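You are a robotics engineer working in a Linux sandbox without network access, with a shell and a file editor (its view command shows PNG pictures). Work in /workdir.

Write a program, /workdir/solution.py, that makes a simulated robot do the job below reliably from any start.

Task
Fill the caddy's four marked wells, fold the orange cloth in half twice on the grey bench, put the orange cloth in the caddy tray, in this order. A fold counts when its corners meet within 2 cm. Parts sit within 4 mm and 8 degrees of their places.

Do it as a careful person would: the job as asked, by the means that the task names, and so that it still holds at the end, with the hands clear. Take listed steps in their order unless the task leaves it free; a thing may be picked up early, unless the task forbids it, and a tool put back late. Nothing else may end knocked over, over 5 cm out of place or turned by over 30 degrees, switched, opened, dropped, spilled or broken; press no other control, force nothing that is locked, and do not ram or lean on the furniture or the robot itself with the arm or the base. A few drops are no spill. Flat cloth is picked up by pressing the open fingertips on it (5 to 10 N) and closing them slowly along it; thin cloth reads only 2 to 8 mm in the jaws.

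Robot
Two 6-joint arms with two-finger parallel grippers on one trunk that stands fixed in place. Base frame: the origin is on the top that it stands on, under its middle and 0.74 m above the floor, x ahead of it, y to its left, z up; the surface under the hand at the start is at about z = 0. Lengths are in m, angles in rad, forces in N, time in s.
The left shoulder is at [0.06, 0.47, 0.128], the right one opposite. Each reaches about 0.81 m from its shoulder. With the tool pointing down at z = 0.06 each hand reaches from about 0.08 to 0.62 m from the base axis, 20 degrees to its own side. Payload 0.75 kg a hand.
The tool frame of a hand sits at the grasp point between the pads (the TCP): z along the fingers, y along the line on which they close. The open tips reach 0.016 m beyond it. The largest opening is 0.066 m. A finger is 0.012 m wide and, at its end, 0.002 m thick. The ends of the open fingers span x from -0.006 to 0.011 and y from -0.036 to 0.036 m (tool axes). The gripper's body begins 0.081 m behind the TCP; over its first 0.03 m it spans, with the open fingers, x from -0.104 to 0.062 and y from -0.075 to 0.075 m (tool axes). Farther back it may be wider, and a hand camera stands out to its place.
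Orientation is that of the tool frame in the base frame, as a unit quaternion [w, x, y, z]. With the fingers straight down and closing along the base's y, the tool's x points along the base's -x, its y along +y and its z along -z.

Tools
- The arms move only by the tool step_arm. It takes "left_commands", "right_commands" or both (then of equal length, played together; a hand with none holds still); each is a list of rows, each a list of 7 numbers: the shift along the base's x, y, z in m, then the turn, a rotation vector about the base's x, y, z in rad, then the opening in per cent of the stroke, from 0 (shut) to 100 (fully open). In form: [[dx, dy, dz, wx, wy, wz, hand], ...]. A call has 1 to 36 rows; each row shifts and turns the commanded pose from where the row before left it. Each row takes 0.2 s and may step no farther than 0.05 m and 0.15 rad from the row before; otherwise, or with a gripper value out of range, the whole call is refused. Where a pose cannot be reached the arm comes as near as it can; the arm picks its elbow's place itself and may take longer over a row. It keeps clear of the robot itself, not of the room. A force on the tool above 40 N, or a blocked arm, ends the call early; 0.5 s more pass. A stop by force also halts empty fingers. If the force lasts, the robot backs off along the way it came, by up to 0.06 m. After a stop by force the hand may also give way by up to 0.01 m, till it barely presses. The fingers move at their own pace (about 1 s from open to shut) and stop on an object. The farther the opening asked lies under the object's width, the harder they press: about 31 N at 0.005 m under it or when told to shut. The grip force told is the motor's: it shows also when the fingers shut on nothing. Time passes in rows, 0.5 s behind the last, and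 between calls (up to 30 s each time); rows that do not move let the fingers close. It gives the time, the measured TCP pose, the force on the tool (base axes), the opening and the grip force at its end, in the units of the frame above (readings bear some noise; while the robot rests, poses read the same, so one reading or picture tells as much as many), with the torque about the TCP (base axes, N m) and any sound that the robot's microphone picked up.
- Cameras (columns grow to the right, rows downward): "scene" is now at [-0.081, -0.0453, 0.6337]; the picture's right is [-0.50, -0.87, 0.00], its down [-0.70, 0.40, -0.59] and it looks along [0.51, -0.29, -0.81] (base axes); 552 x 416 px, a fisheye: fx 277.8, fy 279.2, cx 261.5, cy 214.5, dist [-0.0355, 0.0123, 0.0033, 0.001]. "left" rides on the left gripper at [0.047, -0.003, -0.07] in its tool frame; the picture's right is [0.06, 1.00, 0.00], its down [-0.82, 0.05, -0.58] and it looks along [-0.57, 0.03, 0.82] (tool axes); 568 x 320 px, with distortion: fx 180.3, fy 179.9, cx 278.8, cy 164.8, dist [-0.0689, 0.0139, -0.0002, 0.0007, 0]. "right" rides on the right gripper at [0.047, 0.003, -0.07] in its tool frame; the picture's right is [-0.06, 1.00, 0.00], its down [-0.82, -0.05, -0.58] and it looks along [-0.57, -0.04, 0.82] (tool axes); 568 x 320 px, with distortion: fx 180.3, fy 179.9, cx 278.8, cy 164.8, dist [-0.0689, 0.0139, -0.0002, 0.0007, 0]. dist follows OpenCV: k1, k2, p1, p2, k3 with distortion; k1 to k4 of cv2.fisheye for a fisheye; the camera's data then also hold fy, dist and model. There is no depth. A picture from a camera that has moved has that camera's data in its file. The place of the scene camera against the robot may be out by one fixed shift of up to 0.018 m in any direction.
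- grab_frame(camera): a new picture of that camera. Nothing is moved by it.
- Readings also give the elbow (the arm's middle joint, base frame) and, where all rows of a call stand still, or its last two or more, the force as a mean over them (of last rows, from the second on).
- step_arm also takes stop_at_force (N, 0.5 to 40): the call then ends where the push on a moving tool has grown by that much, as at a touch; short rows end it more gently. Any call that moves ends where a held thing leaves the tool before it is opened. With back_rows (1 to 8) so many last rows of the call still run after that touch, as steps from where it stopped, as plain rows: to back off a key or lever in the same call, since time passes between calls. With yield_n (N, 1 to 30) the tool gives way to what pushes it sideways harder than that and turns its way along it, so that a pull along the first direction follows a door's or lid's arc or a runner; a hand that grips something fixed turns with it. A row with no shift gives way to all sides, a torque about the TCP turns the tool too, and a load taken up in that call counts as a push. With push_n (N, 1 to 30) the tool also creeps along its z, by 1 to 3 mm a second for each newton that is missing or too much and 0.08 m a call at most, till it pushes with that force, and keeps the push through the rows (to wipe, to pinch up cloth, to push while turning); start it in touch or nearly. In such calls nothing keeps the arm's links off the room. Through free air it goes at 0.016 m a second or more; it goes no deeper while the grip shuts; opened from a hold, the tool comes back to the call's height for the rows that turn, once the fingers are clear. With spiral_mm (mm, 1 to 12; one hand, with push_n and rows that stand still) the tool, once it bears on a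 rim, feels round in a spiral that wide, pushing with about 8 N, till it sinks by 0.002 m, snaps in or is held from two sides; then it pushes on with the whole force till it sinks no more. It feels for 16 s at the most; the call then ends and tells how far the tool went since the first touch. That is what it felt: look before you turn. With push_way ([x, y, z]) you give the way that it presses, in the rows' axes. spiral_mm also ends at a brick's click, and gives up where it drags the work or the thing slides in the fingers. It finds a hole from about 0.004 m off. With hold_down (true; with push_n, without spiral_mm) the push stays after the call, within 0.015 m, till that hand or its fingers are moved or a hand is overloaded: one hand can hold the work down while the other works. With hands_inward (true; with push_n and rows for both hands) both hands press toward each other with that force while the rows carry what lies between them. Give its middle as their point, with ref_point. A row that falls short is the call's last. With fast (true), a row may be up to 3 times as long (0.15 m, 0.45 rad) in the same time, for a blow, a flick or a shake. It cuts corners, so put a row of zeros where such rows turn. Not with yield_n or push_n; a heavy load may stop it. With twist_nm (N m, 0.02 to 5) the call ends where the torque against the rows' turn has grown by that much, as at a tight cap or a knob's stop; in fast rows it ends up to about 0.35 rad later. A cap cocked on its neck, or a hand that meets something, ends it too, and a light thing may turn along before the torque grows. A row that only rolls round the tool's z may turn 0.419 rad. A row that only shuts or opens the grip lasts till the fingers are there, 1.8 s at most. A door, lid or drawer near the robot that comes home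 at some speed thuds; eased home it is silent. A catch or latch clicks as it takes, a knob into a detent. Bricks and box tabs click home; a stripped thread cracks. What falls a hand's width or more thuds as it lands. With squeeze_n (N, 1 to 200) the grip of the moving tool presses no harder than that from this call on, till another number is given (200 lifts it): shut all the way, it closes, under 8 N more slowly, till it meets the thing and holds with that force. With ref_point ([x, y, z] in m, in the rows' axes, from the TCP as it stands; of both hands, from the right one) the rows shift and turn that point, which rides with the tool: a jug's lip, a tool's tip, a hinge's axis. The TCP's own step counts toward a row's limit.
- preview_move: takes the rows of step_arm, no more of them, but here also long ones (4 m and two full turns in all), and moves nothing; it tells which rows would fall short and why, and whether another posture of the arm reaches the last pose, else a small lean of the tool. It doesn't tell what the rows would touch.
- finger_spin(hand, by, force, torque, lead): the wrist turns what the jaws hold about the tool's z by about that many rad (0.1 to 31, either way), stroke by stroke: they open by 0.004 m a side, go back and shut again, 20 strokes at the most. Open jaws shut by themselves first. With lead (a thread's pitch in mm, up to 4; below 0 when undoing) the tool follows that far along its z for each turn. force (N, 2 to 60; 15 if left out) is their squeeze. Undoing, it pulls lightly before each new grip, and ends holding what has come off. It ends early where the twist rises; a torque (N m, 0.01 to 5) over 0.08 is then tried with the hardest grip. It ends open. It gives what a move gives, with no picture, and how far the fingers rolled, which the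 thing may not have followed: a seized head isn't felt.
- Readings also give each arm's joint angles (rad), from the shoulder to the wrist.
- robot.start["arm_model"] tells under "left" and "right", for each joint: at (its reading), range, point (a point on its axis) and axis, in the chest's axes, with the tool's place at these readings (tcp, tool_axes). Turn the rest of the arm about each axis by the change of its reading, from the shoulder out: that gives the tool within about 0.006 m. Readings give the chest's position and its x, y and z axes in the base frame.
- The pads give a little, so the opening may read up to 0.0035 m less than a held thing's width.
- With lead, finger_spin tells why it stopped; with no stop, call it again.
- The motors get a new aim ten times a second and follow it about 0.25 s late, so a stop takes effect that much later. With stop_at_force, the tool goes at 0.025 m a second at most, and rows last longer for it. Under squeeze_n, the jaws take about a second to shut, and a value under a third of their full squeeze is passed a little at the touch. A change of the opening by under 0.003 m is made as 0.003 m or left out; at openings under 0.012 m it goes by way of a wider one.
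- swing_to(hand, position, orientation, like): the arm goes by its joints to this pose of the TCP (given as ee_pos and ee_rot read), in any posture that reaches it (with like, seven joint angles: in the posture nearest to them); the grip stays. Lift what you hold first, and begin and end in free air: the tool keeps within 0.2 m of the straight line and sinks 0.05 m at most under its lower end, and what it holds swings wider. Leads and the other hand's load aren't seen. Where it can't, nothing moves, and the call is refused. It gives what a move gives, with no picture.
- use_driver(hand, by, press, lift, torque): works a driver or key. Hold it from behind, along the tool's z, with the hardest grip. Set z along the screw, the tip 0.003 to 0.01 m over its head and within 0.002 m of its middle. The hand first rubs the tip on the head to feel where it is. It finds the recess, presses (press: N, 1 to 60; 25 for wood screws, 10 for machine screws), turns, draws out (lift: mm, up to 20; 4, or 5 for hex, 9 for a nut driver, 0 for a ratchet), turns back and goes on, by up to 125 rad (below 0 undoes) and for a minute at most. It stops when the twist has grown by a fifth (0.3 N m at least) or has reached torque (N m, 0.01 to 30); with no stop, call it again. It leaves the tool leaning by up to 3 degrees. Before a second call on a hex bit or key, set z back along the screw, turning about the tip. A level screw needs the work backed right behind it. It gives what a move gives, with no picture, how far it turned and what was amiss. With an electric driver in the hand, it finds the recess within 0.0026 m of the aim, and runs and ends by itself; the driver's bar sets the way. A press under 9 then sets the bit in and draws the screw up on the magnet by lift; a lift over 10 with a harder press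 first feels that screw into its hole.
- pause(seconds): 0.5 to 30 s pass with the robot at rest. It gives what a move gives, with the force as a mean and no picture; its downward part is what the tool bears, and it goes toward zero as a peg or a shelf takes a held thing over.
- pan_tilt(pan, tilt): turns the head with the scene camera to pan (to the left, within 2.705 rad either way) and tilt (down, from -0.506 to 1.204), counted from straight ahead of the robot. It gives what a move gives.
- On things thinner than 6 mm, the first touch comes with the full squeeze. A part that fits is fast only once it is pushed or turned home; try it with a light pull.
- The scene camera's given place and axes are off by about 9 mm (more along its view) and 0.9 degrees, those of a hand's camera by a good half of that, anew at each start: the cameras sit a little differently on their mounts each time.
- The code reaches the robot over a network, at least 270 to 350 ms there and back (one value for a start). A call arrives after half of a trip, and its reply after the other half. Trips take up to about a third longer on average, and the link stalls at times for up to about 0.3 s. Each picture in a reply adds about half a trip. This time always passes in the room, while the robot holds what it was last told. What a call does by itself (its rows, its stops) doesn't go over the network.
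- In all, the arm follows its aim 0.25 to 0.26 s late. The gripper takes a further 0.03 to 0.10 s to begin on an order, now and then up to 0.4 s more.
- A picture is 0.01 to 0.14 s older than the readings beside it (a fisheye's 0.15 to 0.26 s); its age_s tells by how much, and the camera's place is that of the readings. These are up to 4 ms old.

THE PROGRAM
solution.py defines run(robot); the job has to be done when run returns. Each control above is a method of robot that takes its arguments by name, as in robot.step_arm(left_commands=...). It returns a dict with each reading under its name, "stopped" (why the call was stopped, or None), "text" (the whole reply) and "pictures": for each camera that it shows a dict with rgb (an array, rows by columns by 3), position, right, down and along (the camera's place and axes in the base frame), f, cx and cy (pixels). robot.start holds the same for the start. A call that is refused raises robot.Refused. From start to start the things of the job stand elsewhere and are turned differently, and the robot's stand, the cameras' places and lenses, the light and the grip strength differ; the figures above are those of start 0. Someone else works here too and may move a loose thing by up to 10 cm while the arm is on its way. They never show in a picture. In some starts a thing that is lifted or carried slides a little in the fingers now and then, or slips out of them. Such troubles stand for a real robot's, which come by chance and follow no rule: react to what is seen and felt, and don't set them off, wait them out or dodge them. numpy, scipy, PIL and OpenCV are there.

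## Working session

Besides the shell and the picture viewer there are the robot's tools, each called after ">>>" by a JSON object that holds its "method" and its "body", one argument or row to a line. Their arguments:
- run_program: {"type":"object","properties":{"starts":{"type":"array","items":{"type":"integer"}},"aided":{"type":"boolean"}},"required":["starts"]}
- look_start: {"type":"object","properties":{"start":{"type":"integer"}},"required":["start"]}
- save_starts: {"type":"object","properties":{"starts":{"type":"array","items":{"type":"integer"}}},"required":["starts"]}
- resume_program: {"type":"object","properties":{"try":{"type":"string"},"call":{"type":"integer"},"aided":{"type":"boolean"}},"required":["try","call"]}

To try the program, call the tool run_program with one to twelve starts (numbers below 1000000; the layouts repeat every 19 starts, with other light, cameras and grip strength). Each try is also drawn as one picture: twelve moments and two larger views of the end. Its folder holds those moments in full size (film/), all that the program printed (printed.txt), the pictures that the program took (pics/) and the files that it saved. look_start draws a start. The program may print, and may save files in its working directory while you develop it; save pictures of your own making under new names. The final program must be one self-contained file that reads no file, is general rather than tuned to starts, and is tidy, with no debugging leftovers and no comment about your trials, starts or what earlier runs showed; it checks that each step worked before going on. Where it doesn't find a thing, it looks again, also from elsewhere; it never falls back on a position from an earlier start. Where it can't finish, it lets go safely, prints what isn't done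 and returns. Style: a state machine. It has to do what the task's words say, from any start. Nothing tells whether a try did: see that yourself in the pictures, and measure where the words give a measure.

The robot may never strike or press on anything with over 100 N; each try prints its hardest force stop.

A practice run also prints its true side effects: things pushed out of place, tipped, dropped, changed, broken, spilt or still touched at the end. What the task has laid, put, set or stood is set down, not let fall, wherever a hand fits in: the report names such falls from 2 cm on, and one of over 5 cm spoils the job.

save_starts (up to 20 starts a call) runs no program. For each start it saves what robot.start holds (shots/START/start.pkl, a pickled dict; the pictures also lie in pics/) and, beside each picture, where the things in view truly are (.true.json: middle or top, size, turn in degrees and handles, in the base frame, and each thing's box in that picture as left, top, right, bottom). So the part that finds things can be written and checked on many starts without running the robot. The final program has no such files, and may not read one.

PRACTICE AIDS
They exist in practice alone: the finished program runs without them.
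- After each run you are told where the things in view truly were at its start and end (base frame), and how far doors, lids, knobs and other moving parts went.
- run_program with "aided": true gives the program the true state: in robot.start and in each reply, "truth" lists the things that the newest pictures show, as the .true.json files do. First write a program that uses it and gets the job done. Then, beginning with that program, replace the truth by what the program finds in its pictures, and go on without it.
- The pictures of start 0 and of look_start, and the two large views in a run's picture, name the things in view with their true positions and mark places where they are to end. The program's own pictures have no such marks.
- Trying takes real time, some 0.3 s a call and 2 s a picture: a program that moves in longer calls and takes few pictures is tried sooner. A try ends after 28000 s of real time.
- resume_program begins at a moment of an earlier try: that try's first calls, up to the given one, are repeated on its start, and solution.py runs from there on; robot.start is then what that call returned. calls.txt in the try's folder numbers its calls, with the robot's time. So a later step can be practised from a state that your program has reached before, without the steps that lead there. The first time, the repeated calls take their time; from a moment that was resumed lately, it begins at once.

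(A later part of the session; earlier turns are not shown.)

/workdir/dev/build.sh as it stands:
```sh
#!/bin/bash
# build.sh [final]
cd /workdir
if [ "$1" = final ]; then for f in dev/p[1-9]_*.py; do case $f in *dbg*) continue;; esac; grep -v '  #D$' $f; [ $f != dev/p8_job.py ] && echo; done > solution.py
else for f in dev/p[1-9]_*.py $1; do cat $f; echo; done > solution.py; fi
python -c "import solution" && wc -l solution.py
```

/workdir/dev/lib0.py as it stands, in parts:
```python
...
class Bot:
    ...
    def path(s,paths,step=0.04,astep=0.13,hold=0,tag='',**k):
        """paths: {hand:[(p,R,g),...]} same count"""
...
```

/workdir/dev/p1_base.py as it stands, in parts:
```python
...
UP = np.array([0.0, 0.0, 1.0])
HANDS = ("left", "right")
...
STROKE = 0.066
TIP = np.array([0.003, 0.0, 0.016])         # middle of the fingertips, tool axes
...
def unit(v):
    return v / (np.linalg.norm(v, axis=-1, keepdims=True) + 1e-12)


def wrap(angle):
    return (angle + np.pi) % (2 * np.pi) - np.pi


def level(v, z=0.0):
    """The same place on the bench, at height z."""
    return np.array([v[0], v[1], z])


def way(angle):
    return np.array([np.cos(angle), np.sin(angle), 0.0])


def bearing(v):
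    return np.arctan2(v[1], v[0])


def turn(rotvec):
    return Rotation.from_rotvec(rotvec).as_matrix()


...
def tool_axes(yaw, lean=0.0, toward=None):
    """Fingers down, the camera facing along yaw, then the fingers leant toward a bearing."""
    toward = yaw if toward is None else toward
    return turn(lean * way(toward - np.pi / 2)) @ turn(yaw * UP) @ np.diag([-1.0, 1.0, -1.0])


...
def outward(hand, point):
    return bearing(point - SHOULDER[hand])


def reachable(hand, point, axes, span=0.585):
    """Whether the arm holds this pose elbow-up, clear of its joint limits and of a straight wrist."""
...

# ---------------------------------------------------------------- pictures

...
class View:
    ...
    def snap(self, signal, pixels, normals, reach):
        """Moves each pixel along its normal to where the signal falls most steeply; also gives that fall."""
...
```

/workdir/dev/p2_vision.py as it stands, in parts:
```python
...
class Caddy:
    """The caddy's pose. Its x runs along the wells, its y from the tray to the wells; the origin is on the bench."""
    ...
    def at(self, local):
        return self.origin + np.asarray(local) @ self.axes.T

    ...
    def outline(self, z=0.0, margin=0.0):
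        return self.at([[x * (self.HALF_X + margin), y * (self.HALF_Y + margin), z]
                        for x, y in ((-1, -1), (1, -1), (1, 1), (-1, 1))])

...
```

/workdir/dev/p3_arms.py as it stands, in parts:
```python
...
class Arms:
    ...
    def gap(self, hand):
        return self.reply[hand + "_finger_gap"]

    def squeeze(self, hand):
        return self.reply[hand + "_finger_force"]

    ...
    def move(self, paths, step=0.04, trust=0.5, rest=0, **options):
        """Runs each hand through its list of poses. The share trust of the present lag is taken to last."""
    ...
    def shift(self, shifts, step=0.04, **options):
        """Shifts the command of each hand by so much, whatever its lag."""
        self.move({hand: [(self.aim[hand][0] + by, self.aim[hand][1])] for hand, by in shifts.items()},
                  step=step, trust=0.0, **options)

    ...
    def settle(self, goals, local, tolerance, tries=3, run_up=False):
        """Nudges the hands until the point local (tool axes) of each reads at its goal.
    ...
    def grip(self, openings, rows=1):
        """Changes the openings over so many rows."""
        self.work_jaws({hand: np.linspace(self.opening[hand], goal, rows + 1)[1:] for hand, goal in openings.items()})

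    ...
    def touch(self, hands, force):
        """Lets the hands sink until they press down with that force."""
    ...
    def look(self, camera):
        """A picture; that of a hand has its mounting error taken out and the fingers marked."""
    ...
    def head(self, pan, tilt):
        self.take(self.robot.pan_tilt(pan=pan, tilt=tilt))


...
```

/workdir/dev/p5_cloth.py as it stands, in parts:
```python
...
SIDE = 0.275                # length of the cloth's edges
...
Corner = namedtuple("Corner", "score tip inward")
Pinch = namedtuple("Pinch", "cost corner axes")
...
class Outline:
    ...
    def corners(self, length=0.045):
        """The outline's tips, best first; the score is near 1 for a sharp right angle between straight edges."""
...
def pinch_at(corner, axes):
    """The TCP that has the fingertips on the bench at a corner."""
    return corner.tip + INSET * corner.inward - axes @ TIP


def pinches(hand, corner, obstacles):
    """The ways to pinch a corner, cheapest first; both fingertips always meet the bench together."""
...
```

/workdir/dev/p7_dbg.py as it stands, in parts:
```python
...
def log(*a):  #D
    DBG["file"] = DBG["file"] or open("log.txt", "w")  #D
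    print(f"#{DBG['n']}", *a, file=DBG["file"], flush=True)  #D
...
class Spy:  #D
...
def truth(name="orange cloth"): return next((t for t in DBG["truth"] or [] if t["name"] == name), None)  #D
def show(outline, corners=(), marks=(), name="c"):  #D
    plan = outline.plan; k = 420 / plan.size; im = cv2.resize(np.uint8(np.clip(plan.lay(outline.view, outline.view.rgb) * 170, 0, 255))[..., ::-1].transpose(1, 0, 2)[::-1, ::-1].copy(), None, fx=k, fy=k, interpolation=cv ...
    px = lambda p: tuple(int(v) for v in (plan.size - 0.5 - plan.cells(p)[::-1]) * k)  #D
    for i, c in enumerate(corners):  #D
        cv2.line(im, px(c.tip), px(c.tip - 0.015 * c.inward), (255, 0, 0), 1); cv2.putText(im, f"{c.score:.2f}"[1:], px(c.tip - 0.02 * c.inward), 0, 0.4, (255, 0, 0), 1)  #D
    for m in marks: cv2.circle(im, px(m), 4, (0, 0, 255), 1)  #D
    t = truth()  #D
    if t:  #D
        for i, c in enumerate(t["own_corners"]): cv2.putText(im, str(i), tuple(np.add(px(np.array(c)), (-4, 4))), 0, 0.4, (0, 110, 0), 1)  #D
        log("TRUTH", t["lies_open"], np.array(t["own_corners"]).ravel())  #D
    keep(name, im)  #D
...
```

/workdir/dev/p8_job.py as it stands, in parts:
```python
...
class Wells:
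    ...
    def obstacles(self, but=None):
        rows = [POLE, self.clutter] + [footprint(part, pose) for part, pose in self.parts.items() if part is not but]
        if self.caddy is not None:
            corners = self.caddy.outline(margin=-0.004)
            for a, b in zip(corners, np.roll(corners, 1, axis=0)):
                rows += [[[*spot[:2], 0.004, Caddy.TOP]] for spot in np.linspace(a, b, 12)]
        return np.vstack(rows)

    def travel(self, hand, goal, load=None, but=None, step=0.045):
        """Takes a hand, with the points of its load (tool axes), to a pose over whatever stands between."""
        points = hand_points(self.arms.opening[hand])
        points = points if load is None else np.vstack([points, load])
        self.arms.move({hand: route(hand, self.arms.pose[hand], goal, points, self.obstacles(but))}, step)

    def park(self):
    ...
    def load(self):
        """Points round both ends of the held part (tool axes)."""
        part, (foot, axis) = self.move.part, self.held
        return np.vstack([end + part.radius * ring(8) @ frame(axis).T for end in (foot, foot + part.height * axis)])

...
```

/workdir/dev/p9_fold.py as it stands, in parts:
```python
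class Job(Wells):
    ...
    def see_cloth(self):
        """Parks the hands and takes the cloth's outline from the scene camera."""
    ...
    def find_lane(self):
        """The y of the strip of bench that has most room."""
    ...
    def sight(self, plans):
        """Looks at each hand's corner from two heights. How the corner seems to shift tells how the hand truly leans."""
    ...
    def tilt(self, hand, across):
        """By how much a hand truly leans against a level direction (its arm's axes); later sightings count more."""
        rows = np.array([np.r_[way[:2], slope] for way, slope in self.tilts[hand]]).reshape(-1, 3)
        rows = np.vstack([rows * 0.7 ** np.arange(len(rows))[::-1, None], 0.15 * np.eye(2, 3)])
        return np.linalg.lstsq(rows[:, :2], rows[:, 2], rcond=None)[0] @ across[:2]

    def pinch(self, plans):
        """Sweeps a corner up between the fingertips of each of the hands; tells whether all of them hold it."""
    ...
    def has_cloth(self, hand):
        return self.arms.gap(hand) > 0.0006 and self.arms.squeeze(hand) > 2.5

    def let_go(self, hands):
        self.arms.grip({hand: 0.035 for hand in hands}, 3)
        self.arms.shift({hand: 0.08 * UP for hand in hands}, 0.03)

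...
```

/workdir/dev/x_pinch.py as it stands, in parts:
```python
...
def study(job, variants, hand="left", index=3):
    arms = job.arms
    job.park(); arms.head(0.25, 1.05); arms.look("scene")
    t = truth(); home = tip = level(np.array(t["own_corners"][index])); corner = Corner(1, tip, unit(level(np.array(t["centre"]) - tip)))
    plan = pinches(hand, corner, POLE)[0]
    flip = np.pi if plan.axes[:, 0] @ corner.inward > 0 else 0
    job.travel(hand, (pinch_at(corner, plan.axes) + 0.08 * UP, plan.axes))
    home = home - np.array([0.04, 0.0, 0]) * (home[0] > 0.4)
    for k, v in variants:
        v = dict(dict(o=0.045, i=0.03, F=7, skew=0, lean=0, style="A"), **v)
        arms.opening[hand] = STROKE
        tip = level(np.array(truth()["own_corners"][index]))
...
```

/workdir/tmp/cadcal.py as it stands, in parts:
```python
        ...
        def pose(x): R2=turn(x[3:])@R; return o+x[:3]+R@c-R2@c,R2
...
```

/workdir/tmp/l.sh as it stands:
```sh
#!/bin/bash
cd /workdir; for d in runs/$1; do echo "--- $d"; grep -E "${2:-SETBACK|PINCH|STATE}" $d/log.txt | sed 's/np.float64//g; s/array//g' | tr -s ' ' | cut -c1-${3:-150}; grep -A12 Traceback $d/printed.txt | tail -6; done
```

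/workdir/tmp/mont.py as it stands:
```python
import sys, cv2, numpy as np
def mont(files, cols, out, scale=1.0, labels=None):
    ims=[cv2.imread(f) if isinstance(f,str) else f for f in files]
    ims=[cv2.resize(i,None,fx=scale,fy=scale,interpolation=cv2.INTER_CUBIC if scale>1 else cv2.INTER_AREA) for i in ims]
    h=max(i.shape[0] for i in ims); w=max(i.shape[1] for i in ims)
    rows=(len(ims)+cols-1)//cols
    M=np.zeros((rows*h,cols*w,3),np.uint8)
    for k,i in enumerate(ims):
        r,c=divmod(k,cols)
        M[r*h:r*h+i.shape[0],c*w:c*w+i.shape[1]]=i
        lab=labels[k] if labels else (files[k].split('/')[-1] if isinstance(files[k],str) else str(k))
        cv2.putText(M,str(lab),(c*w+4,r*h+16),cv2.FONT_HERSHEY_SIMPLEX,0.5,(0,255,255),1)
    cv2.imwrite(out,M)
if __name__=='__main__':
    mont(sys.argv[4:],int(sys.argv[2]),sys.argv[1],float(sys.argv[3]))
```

```bash
cd /workdir; grep -E "STATE|SETBACK|PINCH| T |hands|STOP|box|corner" runs/020_start0/log.txt | sed 's/np.float64//g; s/array//g' | tr -s ' ' | cut -c1-190 | head -70; ls runs/020_start0 | tr '\n' ' '
```

```text
#3 == STATE survey 380.8 None
#7 == STATE experiment 386.2 None
#12 corner left 0.14 0.19 [0.2063 0.164 0. ] off [ 17. -11. 0.] vis -0.0 used 0.0
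#13 corner right 0.88 0.92 [ 0.1835 -0.0976 0. ] off [3. 6. 0.] vis -0.7 used -0.7
#17 STOP stopped in row 7 (right hand): the held thing left the tool; the commanded pose is now the measured one
#19 PINCH left 0.0022 30.9 0.0
#19 PINCH right 0.0012 31.2 0.1
#19 T pinched 0.87 0.055 [459 169 1] [209 172 27] [203 -85 32] [ 450 -106 1]
#21 T hang45 0.14 0.335 [231 169 88] [236 172 304] [251 -85 313] [276 -95 90]
#21 hands [([0.2492, 0.1443, 0.3239]), ([ 0.2491, -0.0814, 0.3267])] [(0.0022, 30.9), (0.0012, 30.7)]
#23 T hang90 0.13 0.328 [237 180 89] [261 172 306] [251 -86 306] [267 -86 83]
#23 hands [([0.2491, 0.145 , 0.3231]), ([ 0.2496, -0.083 , 0.32 ])] [(0.0022, 30.7), (0.0012, 31.7)]
#25 T hang90 taut 0.11 0.321 [249 180 80] [260 174 297] [249 -90 299] [265 -87 76]
#25 hands [([0.2486, 0.1471, 0.315 ]), ([ 0.2477, -0.0864, 0.3129])] [(0.0022, 30.8), (0.0012, 31.1)]
#27 T hang135 0.12 0.322 [305 158 97] [272 164 297] [247 -92 310] [231 -62 61]
#27 hands [([0.2488, 0.1472, 0.3169]), ([ 0.2478, -0.0884, 0.3239])] [(0.0022, 31.1), (0.0012, 30.4)]
#29 T hang near 0.12 0.32 [178 169 102] [138 174 304] [125 -91 304] [108 -49 56]
#29 hands [([0.1223, 0.1488, 0.3215]), ([ 0.1235, -0.0875, 0.3175])] [(0.0022, 31.5), (0.0012, 31.2)]
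#31 T brush 0.25 0.224 [270 156 1] [256 174 205] [242 -93 213] [163 -54 5]
#31 hands [([0.2404, 0.1499, 0.2245]), ([ 0.242 , -0.0908, 0.2268])] [(0.0022, 31.1), (0.0012, 31.4)]
#33 T laid 0.68 0.038 [380 156 3] [512 170 20] [497 -89 27] [258 -28 15]
#33 hands [([0.4957, 0.1463, 0.0385]), ([ 0.4971, -0.0883, 0.0409])] [(0.0022, 30.7), (0.0012, 31.1)]
#37 T top 0.43 0.13 [380 156 1] [383 178 114] [382 -89 118] [251 -25 13]
#37 hands [([0.385 , 0.1495, 0.1338]), ([ 0.3813, -0.0879, 0.1318])] [(0.0022, 30.8), (0.0012, 30.7)]
#39 T short 0.42 0.069 [380 156 1] [282 178 53] [297 -92 57] [250 -25 13]
#39 hands [([0.2953, 0.152 , 0.073 ]), ([ 0.2942, -0.0905, 0.0708])] [(0.0022, 31.0), (0.0012, 31.2)]
#43 T down 0.38 0.031 [400 151 1] [378 162 19] [257 -38 18] [248 -10 14]
#43 hands [([0.3945, 0.138 , 0.0306]), ([ 0.2534, -0.0362, 0.0327])] [(0.0022, 31.5), (0.0012, 30.7)]
#47 T open 0.39 0.034 [401 151 1] [380 164 24] [272 -50 15] [248 -10 14]
#47 hands [([0.3949, 0.1377, 0.0309]), ([ 0.2547, -0.0349, 0.0319])] [(0.0301, 0.0), (0.0304, 0.1)]
#51 T up 0.39 0.037 [401 151 1] [378 168 25] [264 -53 1] [246 -11 7]
#51 hands [([0.3953, 0.138 , 0.0959]), ([ 0.2546, -0.0347, 0.0985])] [(0.0301, 0.1), (0.0304, 0.0)]
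#56 T fold1 0.39 0.037 [401 151 1] [378 168 25] [264 -53 1] [246 -11 7]
#56 box [[ 0.2349 -0.0428 0. ]
#63 T touch 0.39 0.03 [400 151 1] [378 158 23] [264 -53 1] [246 -11 7]
#64 STOP stopped in row 5 (left hand): the held thing left the tool; the commanded pose is now the measured one
#64 SETBACK stopped in row 5 (left hand): the held thing left the tool; the commanded pose is now the measured one
#64 == STATE recover 480.5 None
#65 == STATE survey 481.9 None
#70 == STATE experiment 489.6 None
#72 SETBACK the cloth's corner is not where it was
#72 == STATE recover 494.0 None
#73 == STATE survey 495.8 None
#78 == STATE experiment 503.4 None
#83 corner left 0.37 0.43 [0.3604 0.1828 0. ] off [ 43. -19. 0.] vis 0.9 used 0.0
#84 corner right 0.63 0.59 [ 0.2507 -0.0482 0. ] off [16. -1. 0.] vis 0.1 used -0.0
#89 STOP stopped in row 7 (left hand): the held thing left the tool; the commanded pose is now the measured one
#91 PINCH left 0.0053 30.9 0.1
#91 PINCH right 0.0019 30.9 0.0
#91 T pinched 0.32 0.053 [355 149 4] [360 155 51] [250 -48 27] [252 -8 6]
#93 T hang45 0.24 0.338 [244 137 291] [250 147 336] [ 237 -106 316] [182 57 172]
#93 hands [([0.2499, 0.1468, 0.3274]), ([ 0.2519, -0.0846, 0.3269])] [(0.005, 31.4), (0.0019, 30.9)]
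#95 T hang90 0.25 0.337 [247 141 282] [253 145 330] [ 252 -115 309] [175 66 162]
#95 hands [([0.2532, 0.1463, 0.3223]), ([ 0.251 , -0.0858, 0.3207])] [(0.005, 31.2), (0.0019, 31.2)]
#97 T hang90 taut 0.27 0.327 [244 147 278] [237 138 327] [ 252 -122 305] [164 65 165]
#97 hands [([0.2514, 0.1522, 0.3183]), ([ 0.2508, -0.0931, 0.316 ])] [(0.0047, 31.2), (0.0019, 31.3)]
#99 T hang135 0.26 0.336 [241 148 282] [217 129 335] [ 266 -114 314] [152 65 175]
#99 hands [([0.2499, 0.1512, 0.3213]), ([ 0.2505, -0.0914, 0.3258])] [(0.0047, 30.6), (0.0019, 30.9)]
#101 T hang near 0.26 0.34 [114 143 281] [104 119 340] [ 128 -115 306] [ 32 68 164]
#101 hands [([0.1211, 0.1476, 0.3202]), ([ 0.1207, -0.0866, 0.3172])] [(0.0047, 30.9), (0.0015, 30.8)]
#103 T brush 0.28 0.24 [239 148 181] [228 126 240] [ 253 -121 212] [150 62 73]
#103 hands [([0.2464, 0.1543, 0.2211]), ([ 0.2471, -0.0947, 0.2238])] [(0.0047, 31.4), (0.0015, 30.4)]
#105 T laid 0.39 0.059 [481 150 20] [481 122 59] [ 504 -117 27] [326 58 7]
#105 hands [([0.4965, 0.1503, 0.0389]), ([ 0.4984, -0.0928, 0.0394])] [(0.0047, 30.3), (0.0015, 30.9)]
#109 T top 0.25 0.152 [371 138 97] [381 120 152] [ 371 -111 120] [293 59 5]
#109 hands [([0.3834, 0.1471, 0.1338]), ([ 0.3808, -0.0873, 0.1306])] [(0.0047, 31.0), (0.0015, 30.9)]
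#111 T short 0.23 0.087 [286 137 36] [296 130 87] [ 279 -109 58] [232 58 6]
#111 hands [([0.2954, 0.1506, 0.0719]), ([ 0.2952, -0.0905, 0.0693])] [(0.0047, 30.9), (0.0015, 30.6)]
#114 SETBACK the arm fell short of its aim
#114 == STATE recover 571.5 None
calls.txt data.pkl film film.png h0009.jpg h0010.jpg h0012.jpg h0013.jpg h0072.jpg h0080.jpg h0081.jpg h0083.jpg h0084.jpg h0122.jpg h0123.jpg h0132.jpg h0133.jpg h0148.jpg h0149.jpg log.txt pics printed.txt s0007.jpg s0056.jpg s0070.jpg s0078.jpg s0120.jpg s0130.jpg s0146.jpg s0156.jpg s0163.jpg s0170.jpg solution.py v0021.jpg v0023.jpg v0025.jpg v0027.jpg v0029.jpg v0031.jpg v0033.jpg v0037.jpg v0039.jpg v0043.jpg v0047.jpg v0051.jpg v0093.jpg v0095.jpg v0097.jpg v0099.jpg v0101.jpg v0103.jpg v0105.jpg v0109.jpg v0111.jpg w0034.jpg w0035.jpg w0040.jpg w0041.jpg w0044.jpg w0045.jpg w0048.jpg w0049.jpg w0052.jpg w0053.jpg w0058.jpg w0063.jpg w0106.jpg w0107.jpg w0112.jpg w0113.jpg 
```

```bash
cd /workdir; python tmp/mont.py tmp/a.png 4 0.75 $(ls runs/020_start0/v00[0-5]*.jpg); python tmp/mont.py tmp/b.png 4 0.7 $(ls runs/020_start0/w00[0-6]*.jpg)
```

```text
(no output)
```

View /workdir/tmp/a.png

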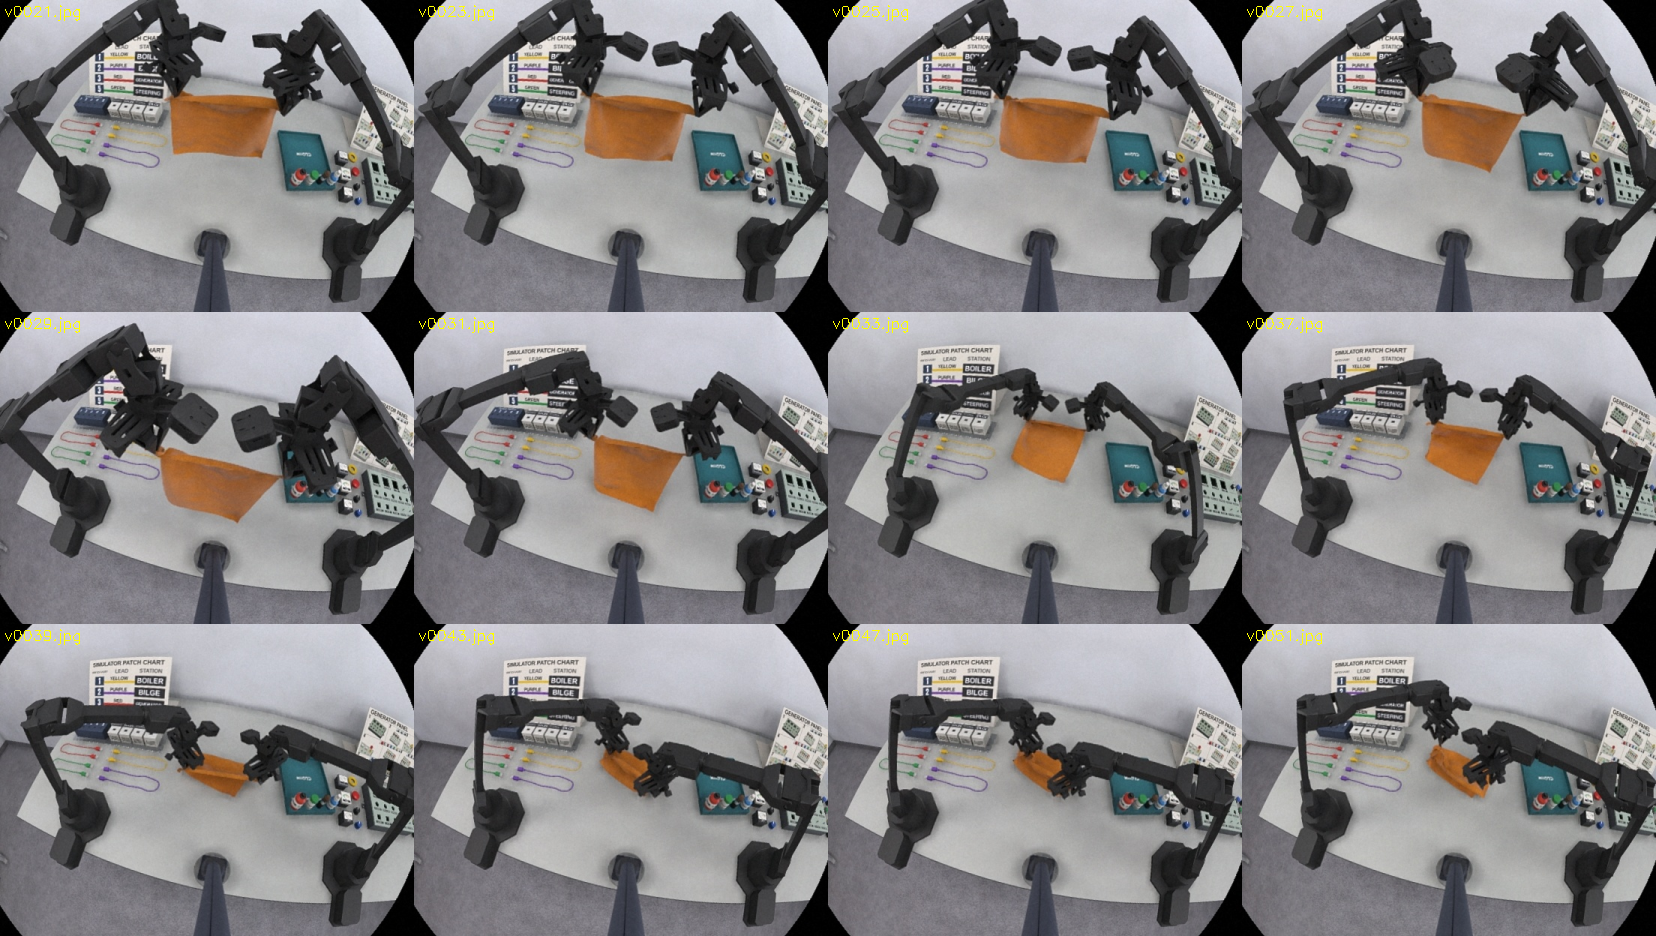

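View /workdir/tmp/b.png

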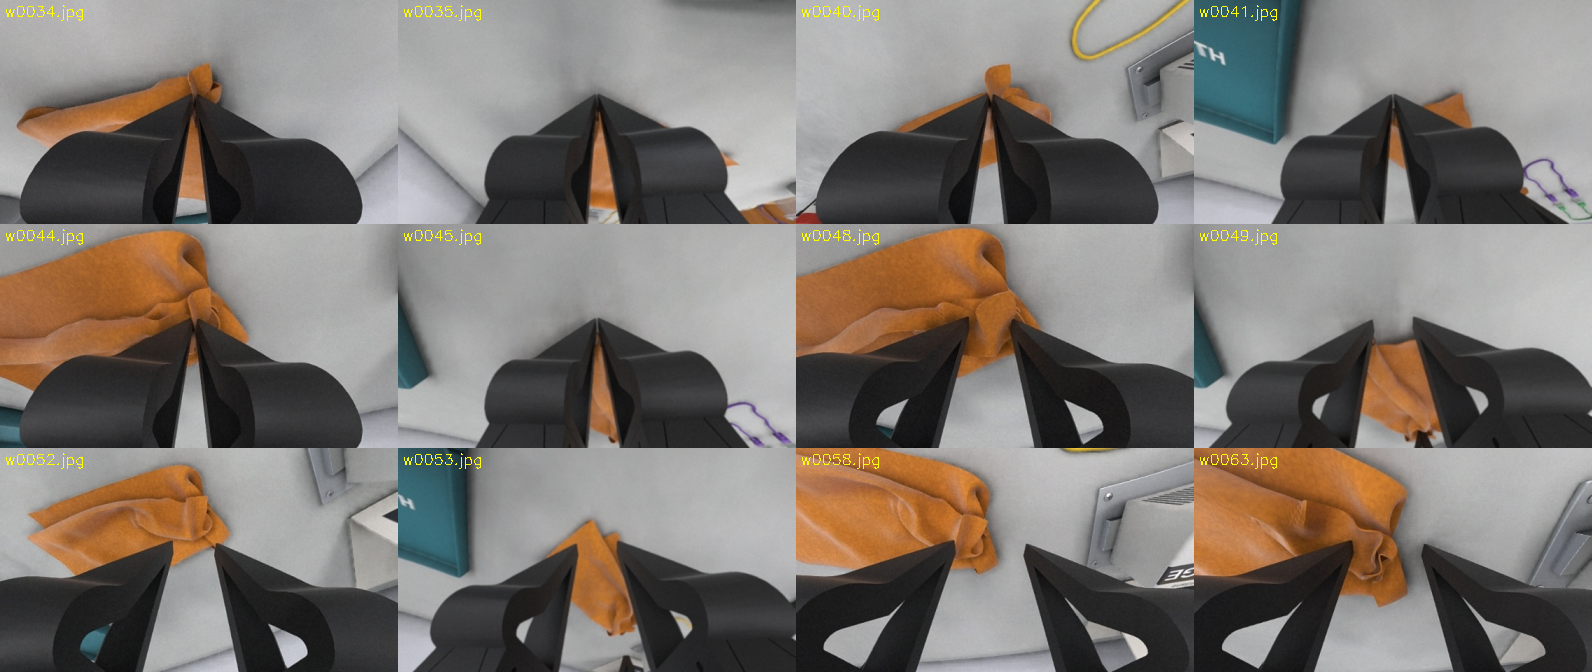

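```bash
cd /workdir; python - <<'E'
import sys,glob,cv2,numpy as np
sys.path.insert(0,'tmp')
from mont import mont
r='runs/020_start0/'
ps=sorted(glob.glob(r+'pics/*left.png')); print(ps[:60][-25:])
ims=[cv2.imread(r+'h0009.jpg'),cv2.imread(r+'h0012.jpg'),cv2.resize(cv2.imread(r+'w0052.jpg')[0:180,170:350],(420,420),interpolation=cv2.INTER_CUBIC),cv2.resize(cv2.imread(r+'w0063.jpg')[50:230,150:330],(420,420),interpolation=cv2.INTER_CUBIC)]
mont(ims,4,'tmp/a.png',1.0)
E
```

```text
['runs/020_start0/pics/238_left.png', 'runs/020_start0/pics/245_left.png', 'runs/020_start0/pics/248_left.png', 'runs/020_start0/pics/271_left.png', 'runs/020_start0/pics/277_left.png', 'runs/020_start0/pics/281_left.png', 'runs/020_start0/pics/285_left.png', 'runs/020_start0/pics/289_left.png', 'runs/020_start0/pics/295_left.png', 'runs/020_start0/pics/300_left.png', 'runs/020_start0/pics/309_left.png', 'runs/020_start0/pics/317_left.png', 'runs/020_start0/pics/320_left.png', 'runs/020_start0/pics/344_left.png', 'runs/020_start0/pics/350_left.png', 'runs/020_start0/pics/360_left.png', 'runs/020_start0/pics/370_left.png', 'runs/020_start0/pics/386_left.png']
```

View /workdir/tmp/a.png

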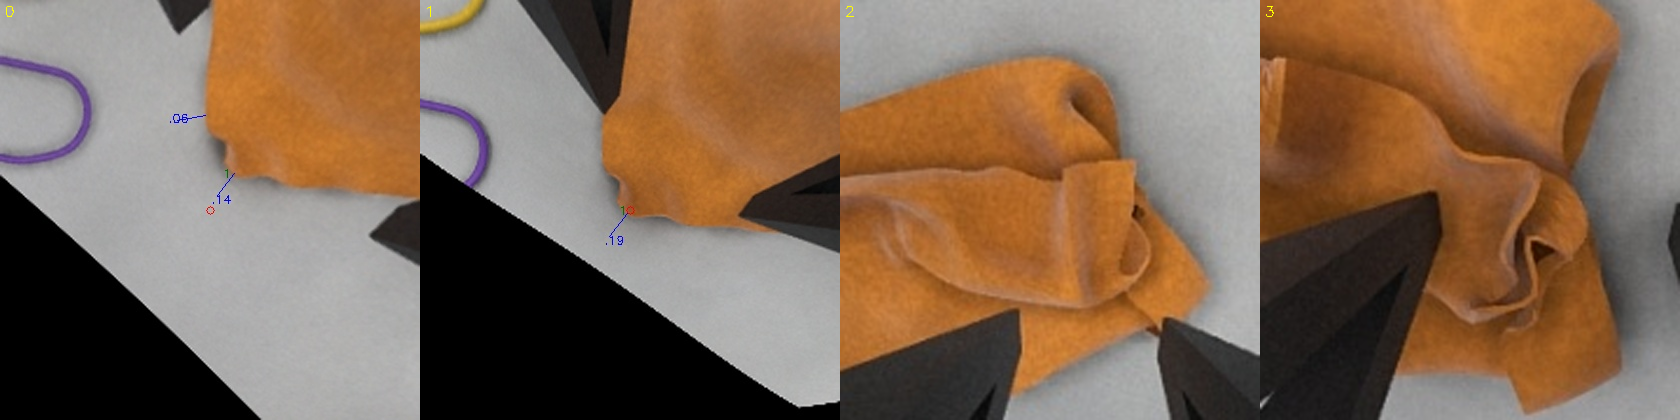

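```bash
cd /workdir; cat > dev/x_fold.py <<'E'
INSET = 0.018
def T(tag):
    t = truth()
    if t: log("T", tag, t["lies_open"], t["top_z"], " ".join(str(np.round(1000 * np.array(c)).astype(int)) for c in t["own_corners"]))
def own(): return np.array(truth()["own_corners"])

class X(Job):
    def __init__(self, robot):
        super().__init__(robot)
        self.rng = np.random.default_rng(int(robot.start["pictures"]["left"]["f"] * 1000)); self.style = int(self.rng.integers(2)); self.style2 = int(self.rng.integers(2))
        self.used = []

    def survey_cloth(self):
        self.outline = self.see_cloth()
        if not self.tries["cloth"]:
            gaps = np.linalg.norm(self.clutter[:, None, :2] - self.outline.points[:, :2], axis=2).min(1)
            self.clutter = self.clutter[(gaps > 0.035) & (np.linalg.norm(self.clutter[:, :2] - self.outline.middle[:2], axis=1) > 0.08)]
            self.lane = self.find_lane()
        self.tries["cloth"] += 1
        log("AREA", round(self.outline.area / SIDE ** 2, 2)); T("survey")
        if self.tries["cloth"] > 7: return None
        c, mid, edges = own(), level(truth()["centre"]), []
        self.scene_error = mid - self.outline.middle
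        for i in range(4):
            a, b = c[i], c[(i + 1) % 4]
            if np.linalg.norm(a - b) > 0.252 and max(a[2], b[2]) < 0.009:
                a, b = level(a), level(b); n = np.cross(unit(b - a), UP)
                if n @ (a - mid) < 0: a, b, n = b, a, -n
                beyond = ((self.outline.points + self.scene_error - a) @ n).max()
                if beyond < 0.03: edges.append((abs(wrap(bearing(n) - np.pi)), a, b, n))
        if not edges: return self.drag_corner
        off, a, b, n = min(edges, key=first); self.edge = (a, b, n)
        log("EDGE", a, b, np.degrees(bearing(n)))
        e = unit(b - a)
        options = [pinches(hand, Corner(1, p, unit(s * e - n)), self.obstacles()) for hand, p, s in (("left", a, 1), ("right", b, -1))]
        if off < 0.9 and all(options) and options[0][0].cost + options[1][0].cost < 3:
            self.plans = {"left": options[0][0], "right": options[1][0]}
            return self.spread_cloth
        return self.turn_cloth

    def slide(self, hand, poses, force):
        arms = self.arms
        arms.move({hand: [(poses[0][0] + 0.009 * UP, poses[0][1])]}, 0.02, 1.0)
        arms.touch([hand], force)
        z = arms.aim[hand][0][2]
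        arms.move({hand: [(level(p, z), a) for p, a in poses[1:]]}, 0.015, 0.0, push_n=force, push_way=[0, 0, -1])
        arms.aim[hand] = arms.pose[hand]
        arms.shift({hand: 0.08 * UP}, 0.03)

    def drag_corner(self):
        arms, hand, middle, options = self.arms, "left", self.outline.middle, []
        for corner, x in product(self.outline.corners(), (0.13, 0.62)):
            goal = np.array([x, self.lane, 0.0])
            gain = np.linalg.norm(goal - middle) - np.linalg.norm(corner.tip - middle)
            out = unit(corner.tip - middle) @ unit(goal - middle)
            options.append((-5 * corner.score - 50 * gain + (1 - out) ** 2 * 2, corner, goal))
        _, corner, goal = min(options, key=first)
        corner = corner._replace(tip=corner.tip + self.scene_error)
        log("DRAG", corner, goal)
        axes = tool_axes(outward(hand, corner.tip), 0.0)
        plans = {hand: Pinch(0, corner, axes)}
        try: self.sight(plans)
        except Setback as s: log("nosight")
        spot = pinch_at(*plans[hand][1:]); axes = plans[hand].axes
        arms.opening[hand] = 0.004
        arms.move({hand: [(spot + 0.05 * UP, axes)]}, 0.02, 1.0, rest=4)
        self.slide(hand, [(spot, axes), (goal, axes)], 5)
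        return self.survey_cloth

    def turn_cloth(self):
        arms, hand = self.arms, "left"; a, b, n = self.edge
        press = (a + b) / 2 - 0.035 * n
        pole, goal = press - 0.19 * n, np.array([0.17 + 0.035 + 0.19, self.lane, 0.0])
        start = bearing(-n); best = None
        for flip in (0, np.pi):
            spins = [wrap(start * (1 - t) + flip - outward(hand, press)) for t in np.linspace(0, 1, 9)]
            if best is None or np.abs(spins).max() < best[0]: best = (np.abs(spins).max(), flip)
        poses = []
        for t in np.linspace(0, 1, 7):
            yaw = start * (1 - t); axes = tool_axes(yaw + best[1]); p = pole + t * (goal - pole) - 0.19 * way(yaw)
            axes = turn(np.cross(self.tilt(hand, axes[:, 1] @ turn(outward(hand, p) * UP)) * axes[:, 1], UP)) @ axes
            poses.append((p - axes @ TIP, axes))
        log("TURN", np.degrees(start), best)
        arms.opening[hand] = STROKE
        self.travel(hand, (poses[0][0] + 0.06 * UP, poses[0][1]))
        self.slide(hand, poses, 8)
        return self.survey_cloth

    def station(self, x, z, spin, lean=0.0, half=0.122):
        return {hand: (np.array([x, self.lane + side * half, z]), tool_axes(-side * (np.pi / 2 + spin * np.pi / 4), lean)) for hand, side in zip(HANDS, (1, -1))}
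    def go(self, stations, step=0.025, **k):
        self.arms.move({hand: [s[hand] for s in stations] for hand in HANDS}, step, **k)
    def shot(self, tag, hands=()):
        arms = self.arms
        snap(arms.look("scene"), "v"); T(tag)
        log("  hands", [arms.pose[h][0] for h in HANDS], [(arms.gap(h), arms.squeeze(h)) for h in HANDS])
        for h in hands: snap(arms.look(h), "w")

    def lay(self, d, mode):
        S = lambda x, z: self.station(x0 + d * x, z, d)
        x0, end = (0.19, 0.31) if d > 0 else (0.5, 0.33)
        back = {"slow": -0.04, "swing": 0.09, "fast": 0.16}[mode]
        x = np.mean([self.arms.pose[h][0][0] for h in HANDS])
        self.go([self.station(x + np.sign(0.33 - x) * 0.08, 0.2, np.sign(x - 0.33) * 0.5), S(back, 0.33), S(back, 0.31)], 0.035, rest=8); T(f"hang {d}")
        if mode == "slow":
            self.go([S(-0.04, 0.285), S(0.08, 0.235), S(end - 0.06, 0.07), S(end, 0.035)], 0.02)
        elif mode == "swing":
            self.go([S(0, 0.305), S(0.045, 0.285), S(0.235, 0.095), S(end, 0.04)], 0.0499, trust=0.0)
        else:
            self.go([S(0.08, 0.31), S(0, 0.31), S(0.09, 0.27), S(0.17, 0.19), S(0.24, 0.11), S(end - 0.03, 0.06), S(end, 0.04)], 0.149, trust=0.0, fast=True)
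        self.go([S(end, 0.035)], 0.02)
        c = own(); low = sorted(c, key=lambda p: d * p[0])[:2]; held = sorted(c, key=lambda p: d * p[0])[2:]
        lengths = [d * (max(held, key=lambda p: s * p[1]) - max(low, key=lambda p: s * p[1]))[0] for s in (1, -1)]
        width = abs(low[0][1] - low[1][1])
        self.shot(f"LAID {d} {mode} {np.round(1000 * np.array([*lengths, width])).astype(int)}")
        self.x = x0 + d * end
        return min(lengths) > 0.245 and width > 0.25

    def spread_cloth(self):
        arms = self.arms
        if not self.pinch(self.plans):
            self.let_go(HANDS); return self.survey_cloth
        T("pinched")
        if not self.tries["study"]:
            self.tries["study"] += 1
            variants = [(d, m) for d in (1, -1) for m in ("slow", "swing", "fast")]
            for i in self.rng.permutation(6):
                self.lay(*variants[i])
                if not all(map(self.has_cloth, HANDS)):
                    self.let_go(HANDS); return self.survey_cloth
        self.d = d = 2 * self.style - 1
        for mode in ("swing", "fast", "slow"):
            if self.lay(d, mode) and all(map(self.has_cloth, HANDS)): return self.fold_once
        self.let_go(HANDS)
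        return self.survey_cloth

    def fold_once(self):
        arms, d = self.arms, self.d
        xf = self.x - d * 0.122
        self.go([self.station(xf + d * 0.07, 0.1, 0.6 * d), self.station(xf, 0.135, 0), self.station(xf - d * 0.05, 0.11, -0.6 * d), self.station(xf - d * 0.085, 0.07, -d)], 0.015)
        self.shot(f"short {d}", HANDS)
        t = sorted(own(), key=lambda p: p[2]); low, high = (sorted(u, key=lambda p: -p[1]) for u in (t[:2], t[2:]))
        arms.shift({hand: level(a - b, 0.026 - arms.aim[hand][0][2]) for hand, a, b in zip(HANDS, low, high)}, 0.01); T("down")
        log("  hands", [arms.pose[h][0] for h in HANDS])
        for h in HANDS: snap(arms.look(h), "w")
        arms.grip({hand: 0.035 for hand in HANDS}, 3)
        arms.shift({hand: 0.08 * UP for hand in HANDS}, 0.02)
        for h in HANDS: snap(arms.look(h), "w")
        self.outline = self.see_cloth(); T("FOLD1")
        return self.fold_twice

    def edge_pinch(self, hand, middle, inward, style):
        arms = self.arms
        yaw = bearing(inward) + (np.pi / 2 if style else 0)
        yaw += np.pi * (abs(wrap(yaw - outward(hand, middle))) > np.pi / 2)
        lean = next((l for l in (0, 0.15, 0.3, 0.45) if reachable(hand, middle + 0.016 * UP, tool_axes(yaw, l), 0.575)), 0.5)
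        axes = tool_axes(yaw, lean)
        axes = turn(np.cross(self.tilt(hand, axes[:, 1] @ turn(outward(hand, middle) * UP)) * axes[:, 1], UP)) @ axes
        jaws = 0.05 if style else 0.04
        spot = middle + (0.008 if style else 0.016) * inward - axes @ TIP
        arms.opening[hand] = jaws
        self.travel(hand, (spot + 0.06 * UP, axes)); snap(arms.look(hand), "w")
        arms.move({hand: [(spot + 0.012 * UP, axes)]}, 0.012, 1.0)
        arms.settle({hand: spot + 0.012 * UP}, np.zeros(3), np.array([0.003, 0.003, 0.006]))
        arms.touch([hand], 7); snap(arms.look(hand), "w"); T("touch")
        for ramp in ((*np.linspace(jaws, 0.012, 8)[1:], 0.0), (0.0,), (0.0,)):
            try: arms.press({hand: ramp}, 7); break
            except Setback: pass
        T("closed")
        arms.shift({hand: 0.035 * UP + 0.015 * inward}, 0.015); snap(arms.look(hand), "w")
        log("EDGEPINCH", hand, style, arms.gap(hand), arms.squeeze(hand)); T("lifted")
        if not self.has_cloth(hand): self.let_go([hand]); return None
        return axes

    def ends(self):
        t = np.array(truth()["corners"]) * [1, 1, 0]; t = t[np.argsort(t[:, 1])]
        return t[2:].mean(0), t[:2].mean(0)

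    def fold_twice(self):
        arms, hand = self.arms, "left"
        for style in (self.style2, 1 - self.style2, self.style2):
            left, right = self.ends(); along = unit(right - left)
            axes = self.edge_pinch(hand, left, along, style)
            if axes is not None: break
        else: return None
        c = own(); c = c[np.argsort(c[:, 1])]; now = c[:2].mean(0)
        mid = right - 0.135 * along
        arms.move({hand: [(mid - 0.06 * along + 0.1 * UP, axes), (mid + 0.13 * UP, axes)]}, 0.015); self.shot("top2", [hand])
        arms.move({hand: [(mid + 0.05 * along + 0.11 * UP, axes), (mid + 0.085 * along + 0.075 * UP, axes)]}, 0.015); self.shot("short2", [hand])
        arms.move({hand: [(mid + 0.118 * along + 0.034 * UP, axes)]}, 0.01); self.shot("down2", [hand])
        arms.grip({hand: 0.04}, 3); arms.shift({hand: 0.08 * UP}, 0.02); snap(arms.look(hand), "w")
        self.outline = self.see_cloth(); T("FOLD2")
        return self.transfer

    def transfer(self):
        arms, hand = self.arms, "right"
        for style in (self.style2, 1 - self.style2, self.style2):
            left, right = self.ends()
            axes = self.edge_pinch(hand, right, unit(left - right), style)
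            if axes is not None: break
        else: return None
        tray = self.caddy.at(Caddy.TRAY); t = truth("caddy tray")
        if t: tray = np.array(t["top"] if "top" in t else t["centre"])
        along = min((s * self.caddy.axes[:, 0] for s in (1, -1)), key=lambda v: v[1]); along = unit(level(along))
        axes = turn(wrap(bearing(along) - bearing(right - left)) * UP) @ axes
        arms.move({hand: [(level(right + 0.4 * (left - right), 0.19), axes), (level(tray - 0.12 * along, 0.19), axes)]}, 0.025, rest=3); self.shot("hang3", [hand])
        arms.move({hand: [(level(tray - 0.06 * along, 0.16), axes), (level(tray + 0.02 * along, 0.07), axes), (level(tray + 0.055 * along, 0.036), axes)]}, 0.015); self.shot("down3", [hand])
        arms.grip({hand: 0.03}, 3); arms.shift({hand: 0.1 * UP}, 0.02); snap(arms.look(hand), "w")
        self.park(); self.arms.head(-0.2, 1.05); self.shot("END")

    def run(self):
        state = self.survey
        while state and self.tries["setback"] < 4:
            log("== STATE", state.__name__, self.arms.reply["t"], self.move and self.move.part.name)
            try: state = state()
            except Setback as setback:
                log("SETBACK", setback)
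                self.tries["setback"] += 1
                if state.__name__ in ("fold_twice", "transfer"): return
                state = self.free_cloth if self.tries["cloth"] else self.recover

def run(robot):
    X(Spy(robot)).run()
E
dev/build.sh dev/x_fold.py; python - <<'E'
import pickle
f=open('/workdir/runs/019_start0/data.pkl','rb')
for i in range(138): d=pickle.load(f)
print([t for t in d['r']['truth'] if 'tray' in t['name']])
E
grep -E "OFFSET|see_held|SETBACK" runs/019_start2/log.txt | sed 's/np.float64//g; s/array//g' | tr -s ' ' | awk 'NR>14 && NR<75' | cut -c1-120
```

```text
1809 solution.py
[{'name': 'caddy tray', 'top': [0.394, -0.285, 0.004], 'size': [0.19, 0.18], 'yaw': 100.0}]
#49 OFFSET [-1. -0.7 3.9] [ 1.1 -0.2]
#53 see_held 0.44 [22.9 -0.3 46.8] -> [22.9 -0.3 46.8] [-24.6 0.2 -51.7]
#53 OFFSET [0.9 2.3 2.8] [ 1. -0.]
#57 see_held 0.48 [22.9 -0.3 46.8] -> [22.9 -0.3 46.8] [-24.6 0.2 -51.7]
#57 OFFSET [-0.2 0.6 3.7] [ 1.3 -0.3]
#59 see_held 0.38 [22.9 -0.3 46.8] -> [11.1 -1.7 51.4] [-14.6 1.3 -55.4]
#59 OFFSET [-10.2 8.6 -10.1] [ 9.4 -7.2]
#61 see_held 0.47 [11.1 -1.7 51.4] -> [11.6 -2.2 51.3] [-15.4 1.7 -55.2]
#61 OFFSET [-7. 5.9 13. ] [ 7.5 -5.4]
#66 see_held 0.56 [11.6 -2.2 51.3] -> [11.6 -2.2 51.3] [-15.4 1.7 -55.2]
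#66 OFFSET [1.4 0.6 5.6] [ 0.7 -1.6]
#71 see_held 0.52 [11.6 -2.2 51.3] -> [11.6 -2.2 51.3] [-15.4 1.7 -55.2]
#71 OFFSET [0.1 0.3 4.1] [-0.1 -0.3]
#73 see_held 0.57 [11.6 -2.2 51.3] -> [11.6 -2.2 51.3] [-15.4 1.7 -55.2]
#73 OFFSET [-3.8 4.7 -1.8] [ 0.8 -1.7]
#75 see_held 0.55 [11.6 -2.2 51.3] -> [11.6 -2.2 51.3] [-15.4 1.7 -55.2]
#75 OFFSET [ 1.7 -4.3 12.8] [-1.2 1.2]
#79 see_held 0.55 [11.6 -2.2 51.3] -> [11.6 -2.2 51.3] [-15.4 1.7 -55.2]
#79 OFFSET [0.1 1.9 3. ] [-0.1 -0.6]
#83 see_held 0.5 [11.6 -2.2 51.3] -> [11.6 -2.2 51.3] [-15.4 1.7 -55.2]
#83 OFFSET [ 1.6 -0.8 5.4] [-0.3 -0.6]
#87 see_held 0.54 [11.6 -2.2 51.3] -> [11.6 -2.2 51.3] [-15.4 1.7 -55.2]
#87 OFFSET [-0.1 0.8 3.4] [-0.4 -0.4]
#89 see_held 0.53 [11.6 -2.2 51.3] -> [11.6 -2.2 51.3] [-15.4 1.7 -55.2]
#89 OFFSET [-4.3 5.3 -2.1] [ 0.6 -1.7]
#91 see_held 0.53 [11.6 -2.2 51.3] -> [11.6 -2.2 51.3] [-15.4 1.7 -55.2]
#91 OFFSET [ 1.7 -3.9 10.9] [-1.3 1.2]
#96 see_held 0.53 [11.6 -2.2 51.3] -> [11.6 -2.2 51.3] [-15.4 1.7 -55.2]
#96 OFFSET [-1. 0.4 5.7] [ 1. -1.7]
#101 see_held 0.51 [11.6 -2.2 51.3] -> [11.6 -2.2 51.3] [-15.4 1.7 -55.2]
#101 OFFSET [ 0.6 -1.7 3.2] [-0.2 0.2]
#104 see_held 0.55 [11.6 -2.2 51.3] -> [11.6 -2.2 51.3] [-15.4 1.7 -55.2]
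#104 OFFSET [0.1 0.9 4.3] [-0.2 0. ]
#106 see_held 0.47 [11.6 -2.2 51.3] -> [11.6 -2.2 51.3] [-15.4 1.7 -55.2]
#106 OFFSET [-4.3 4.6 -2. ] [ 0.8 -1.2]
#108 see_held 0.52 [11.6 -2.2 51.3] -> [11.6 -2.2 51.3] [-15.4 1.7 -55.2]
#108 OFFSET [ 1.6 -4.1 12.6] [-1.1 1.6]
#113 see_held 0.47 [11.6 -2.2 51.3] -> [11.6 -2.2 51.3] [-15.4 1.7 -55.2]
#113 OFFSET [-2.8 0.1 2.5] [ 0.9 -1.3]
#117 see_held 0.5 [11.6 -2.2 51.3] -> [11.6 -2.2 51.3] [-15.4 1.7 -55.2]
#117 OFFSET [ 0. -0.3 3.3] [ 1.3 -1.5]
#119 see_held 0.5 [11.6 -2.2 51.3] -> [11.6 -2.2 51.3] [-15.4 1.7 -55.2]
#119 OFFSET [-3.9 4.6 -1.5] [ 2.2 -2.6]
#121 see_held 0.42 [11.6 -2.2 51.3] -> [11.1 -2. 51.7] [-15.8 1.3 -55. ]
#121 OFFSET [ 2.4 -4.6 10.7] [0.2 0.8]
#125 see_held 0.48 [11.1 -2. 51.7] -> [11.1 -2. 51.7] [-15.8 1.3 -55. ]
#125 OFFSET [1.6 0.5 2.3] [ 1. -0.8]
#129 see_held 0.52 [11.1 -2. 51.7] -> [11.1 -2. 51.7] [-15.8 1.3 -55. ]
#129 OFFSET [1.8 1.8 4.9] [ 1. -0.8]
#133 see_held 0.5 [11.1 -2. 51.7] -> [11.1 -2. 51.7] [-15.8 1.3 -55. ]
#133 OFFSET [ 0.5 -0.1 5.3] [ 1. -0.8]
#135 see_held 0.49 [11.1 -2. 51.7] -> [11.1 -2. 51.7] [-15.8 1.3 -55. ]
#135 OFFSET [-2.9 3.7 -1.5] [ 1.8 -1.9]
#137 see_held 0.52 [11.1 -2. 51.7] -> [11.1 -2. 51.7] [-15.8 1.3 -55. ]
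#137 OFFSET [ 2.7 -4.2 11.7] [0. 0.7]
#140 see_held 0.51 [11.1 -2. 51.7] -> [11.1 -2. 51.7] [-15.8 1.3 -55. ]
#140 OFFSET [-1. 0.6 6. ] [ 0.9 -1. ]
#142 see_held 0.45 [11.1 -2. 51.7] -> [11.1 -2. 51.7] [-15.8 1.3 -55. ]
#142 OFFSET [-0.1 0.5 5.2] [ 0.9 -0.9]
#144 see_held 0.45 [11.1 -2. 51.7] -> [11.1 -2. 51.7] [-15.8 1.3 -55. ]
```

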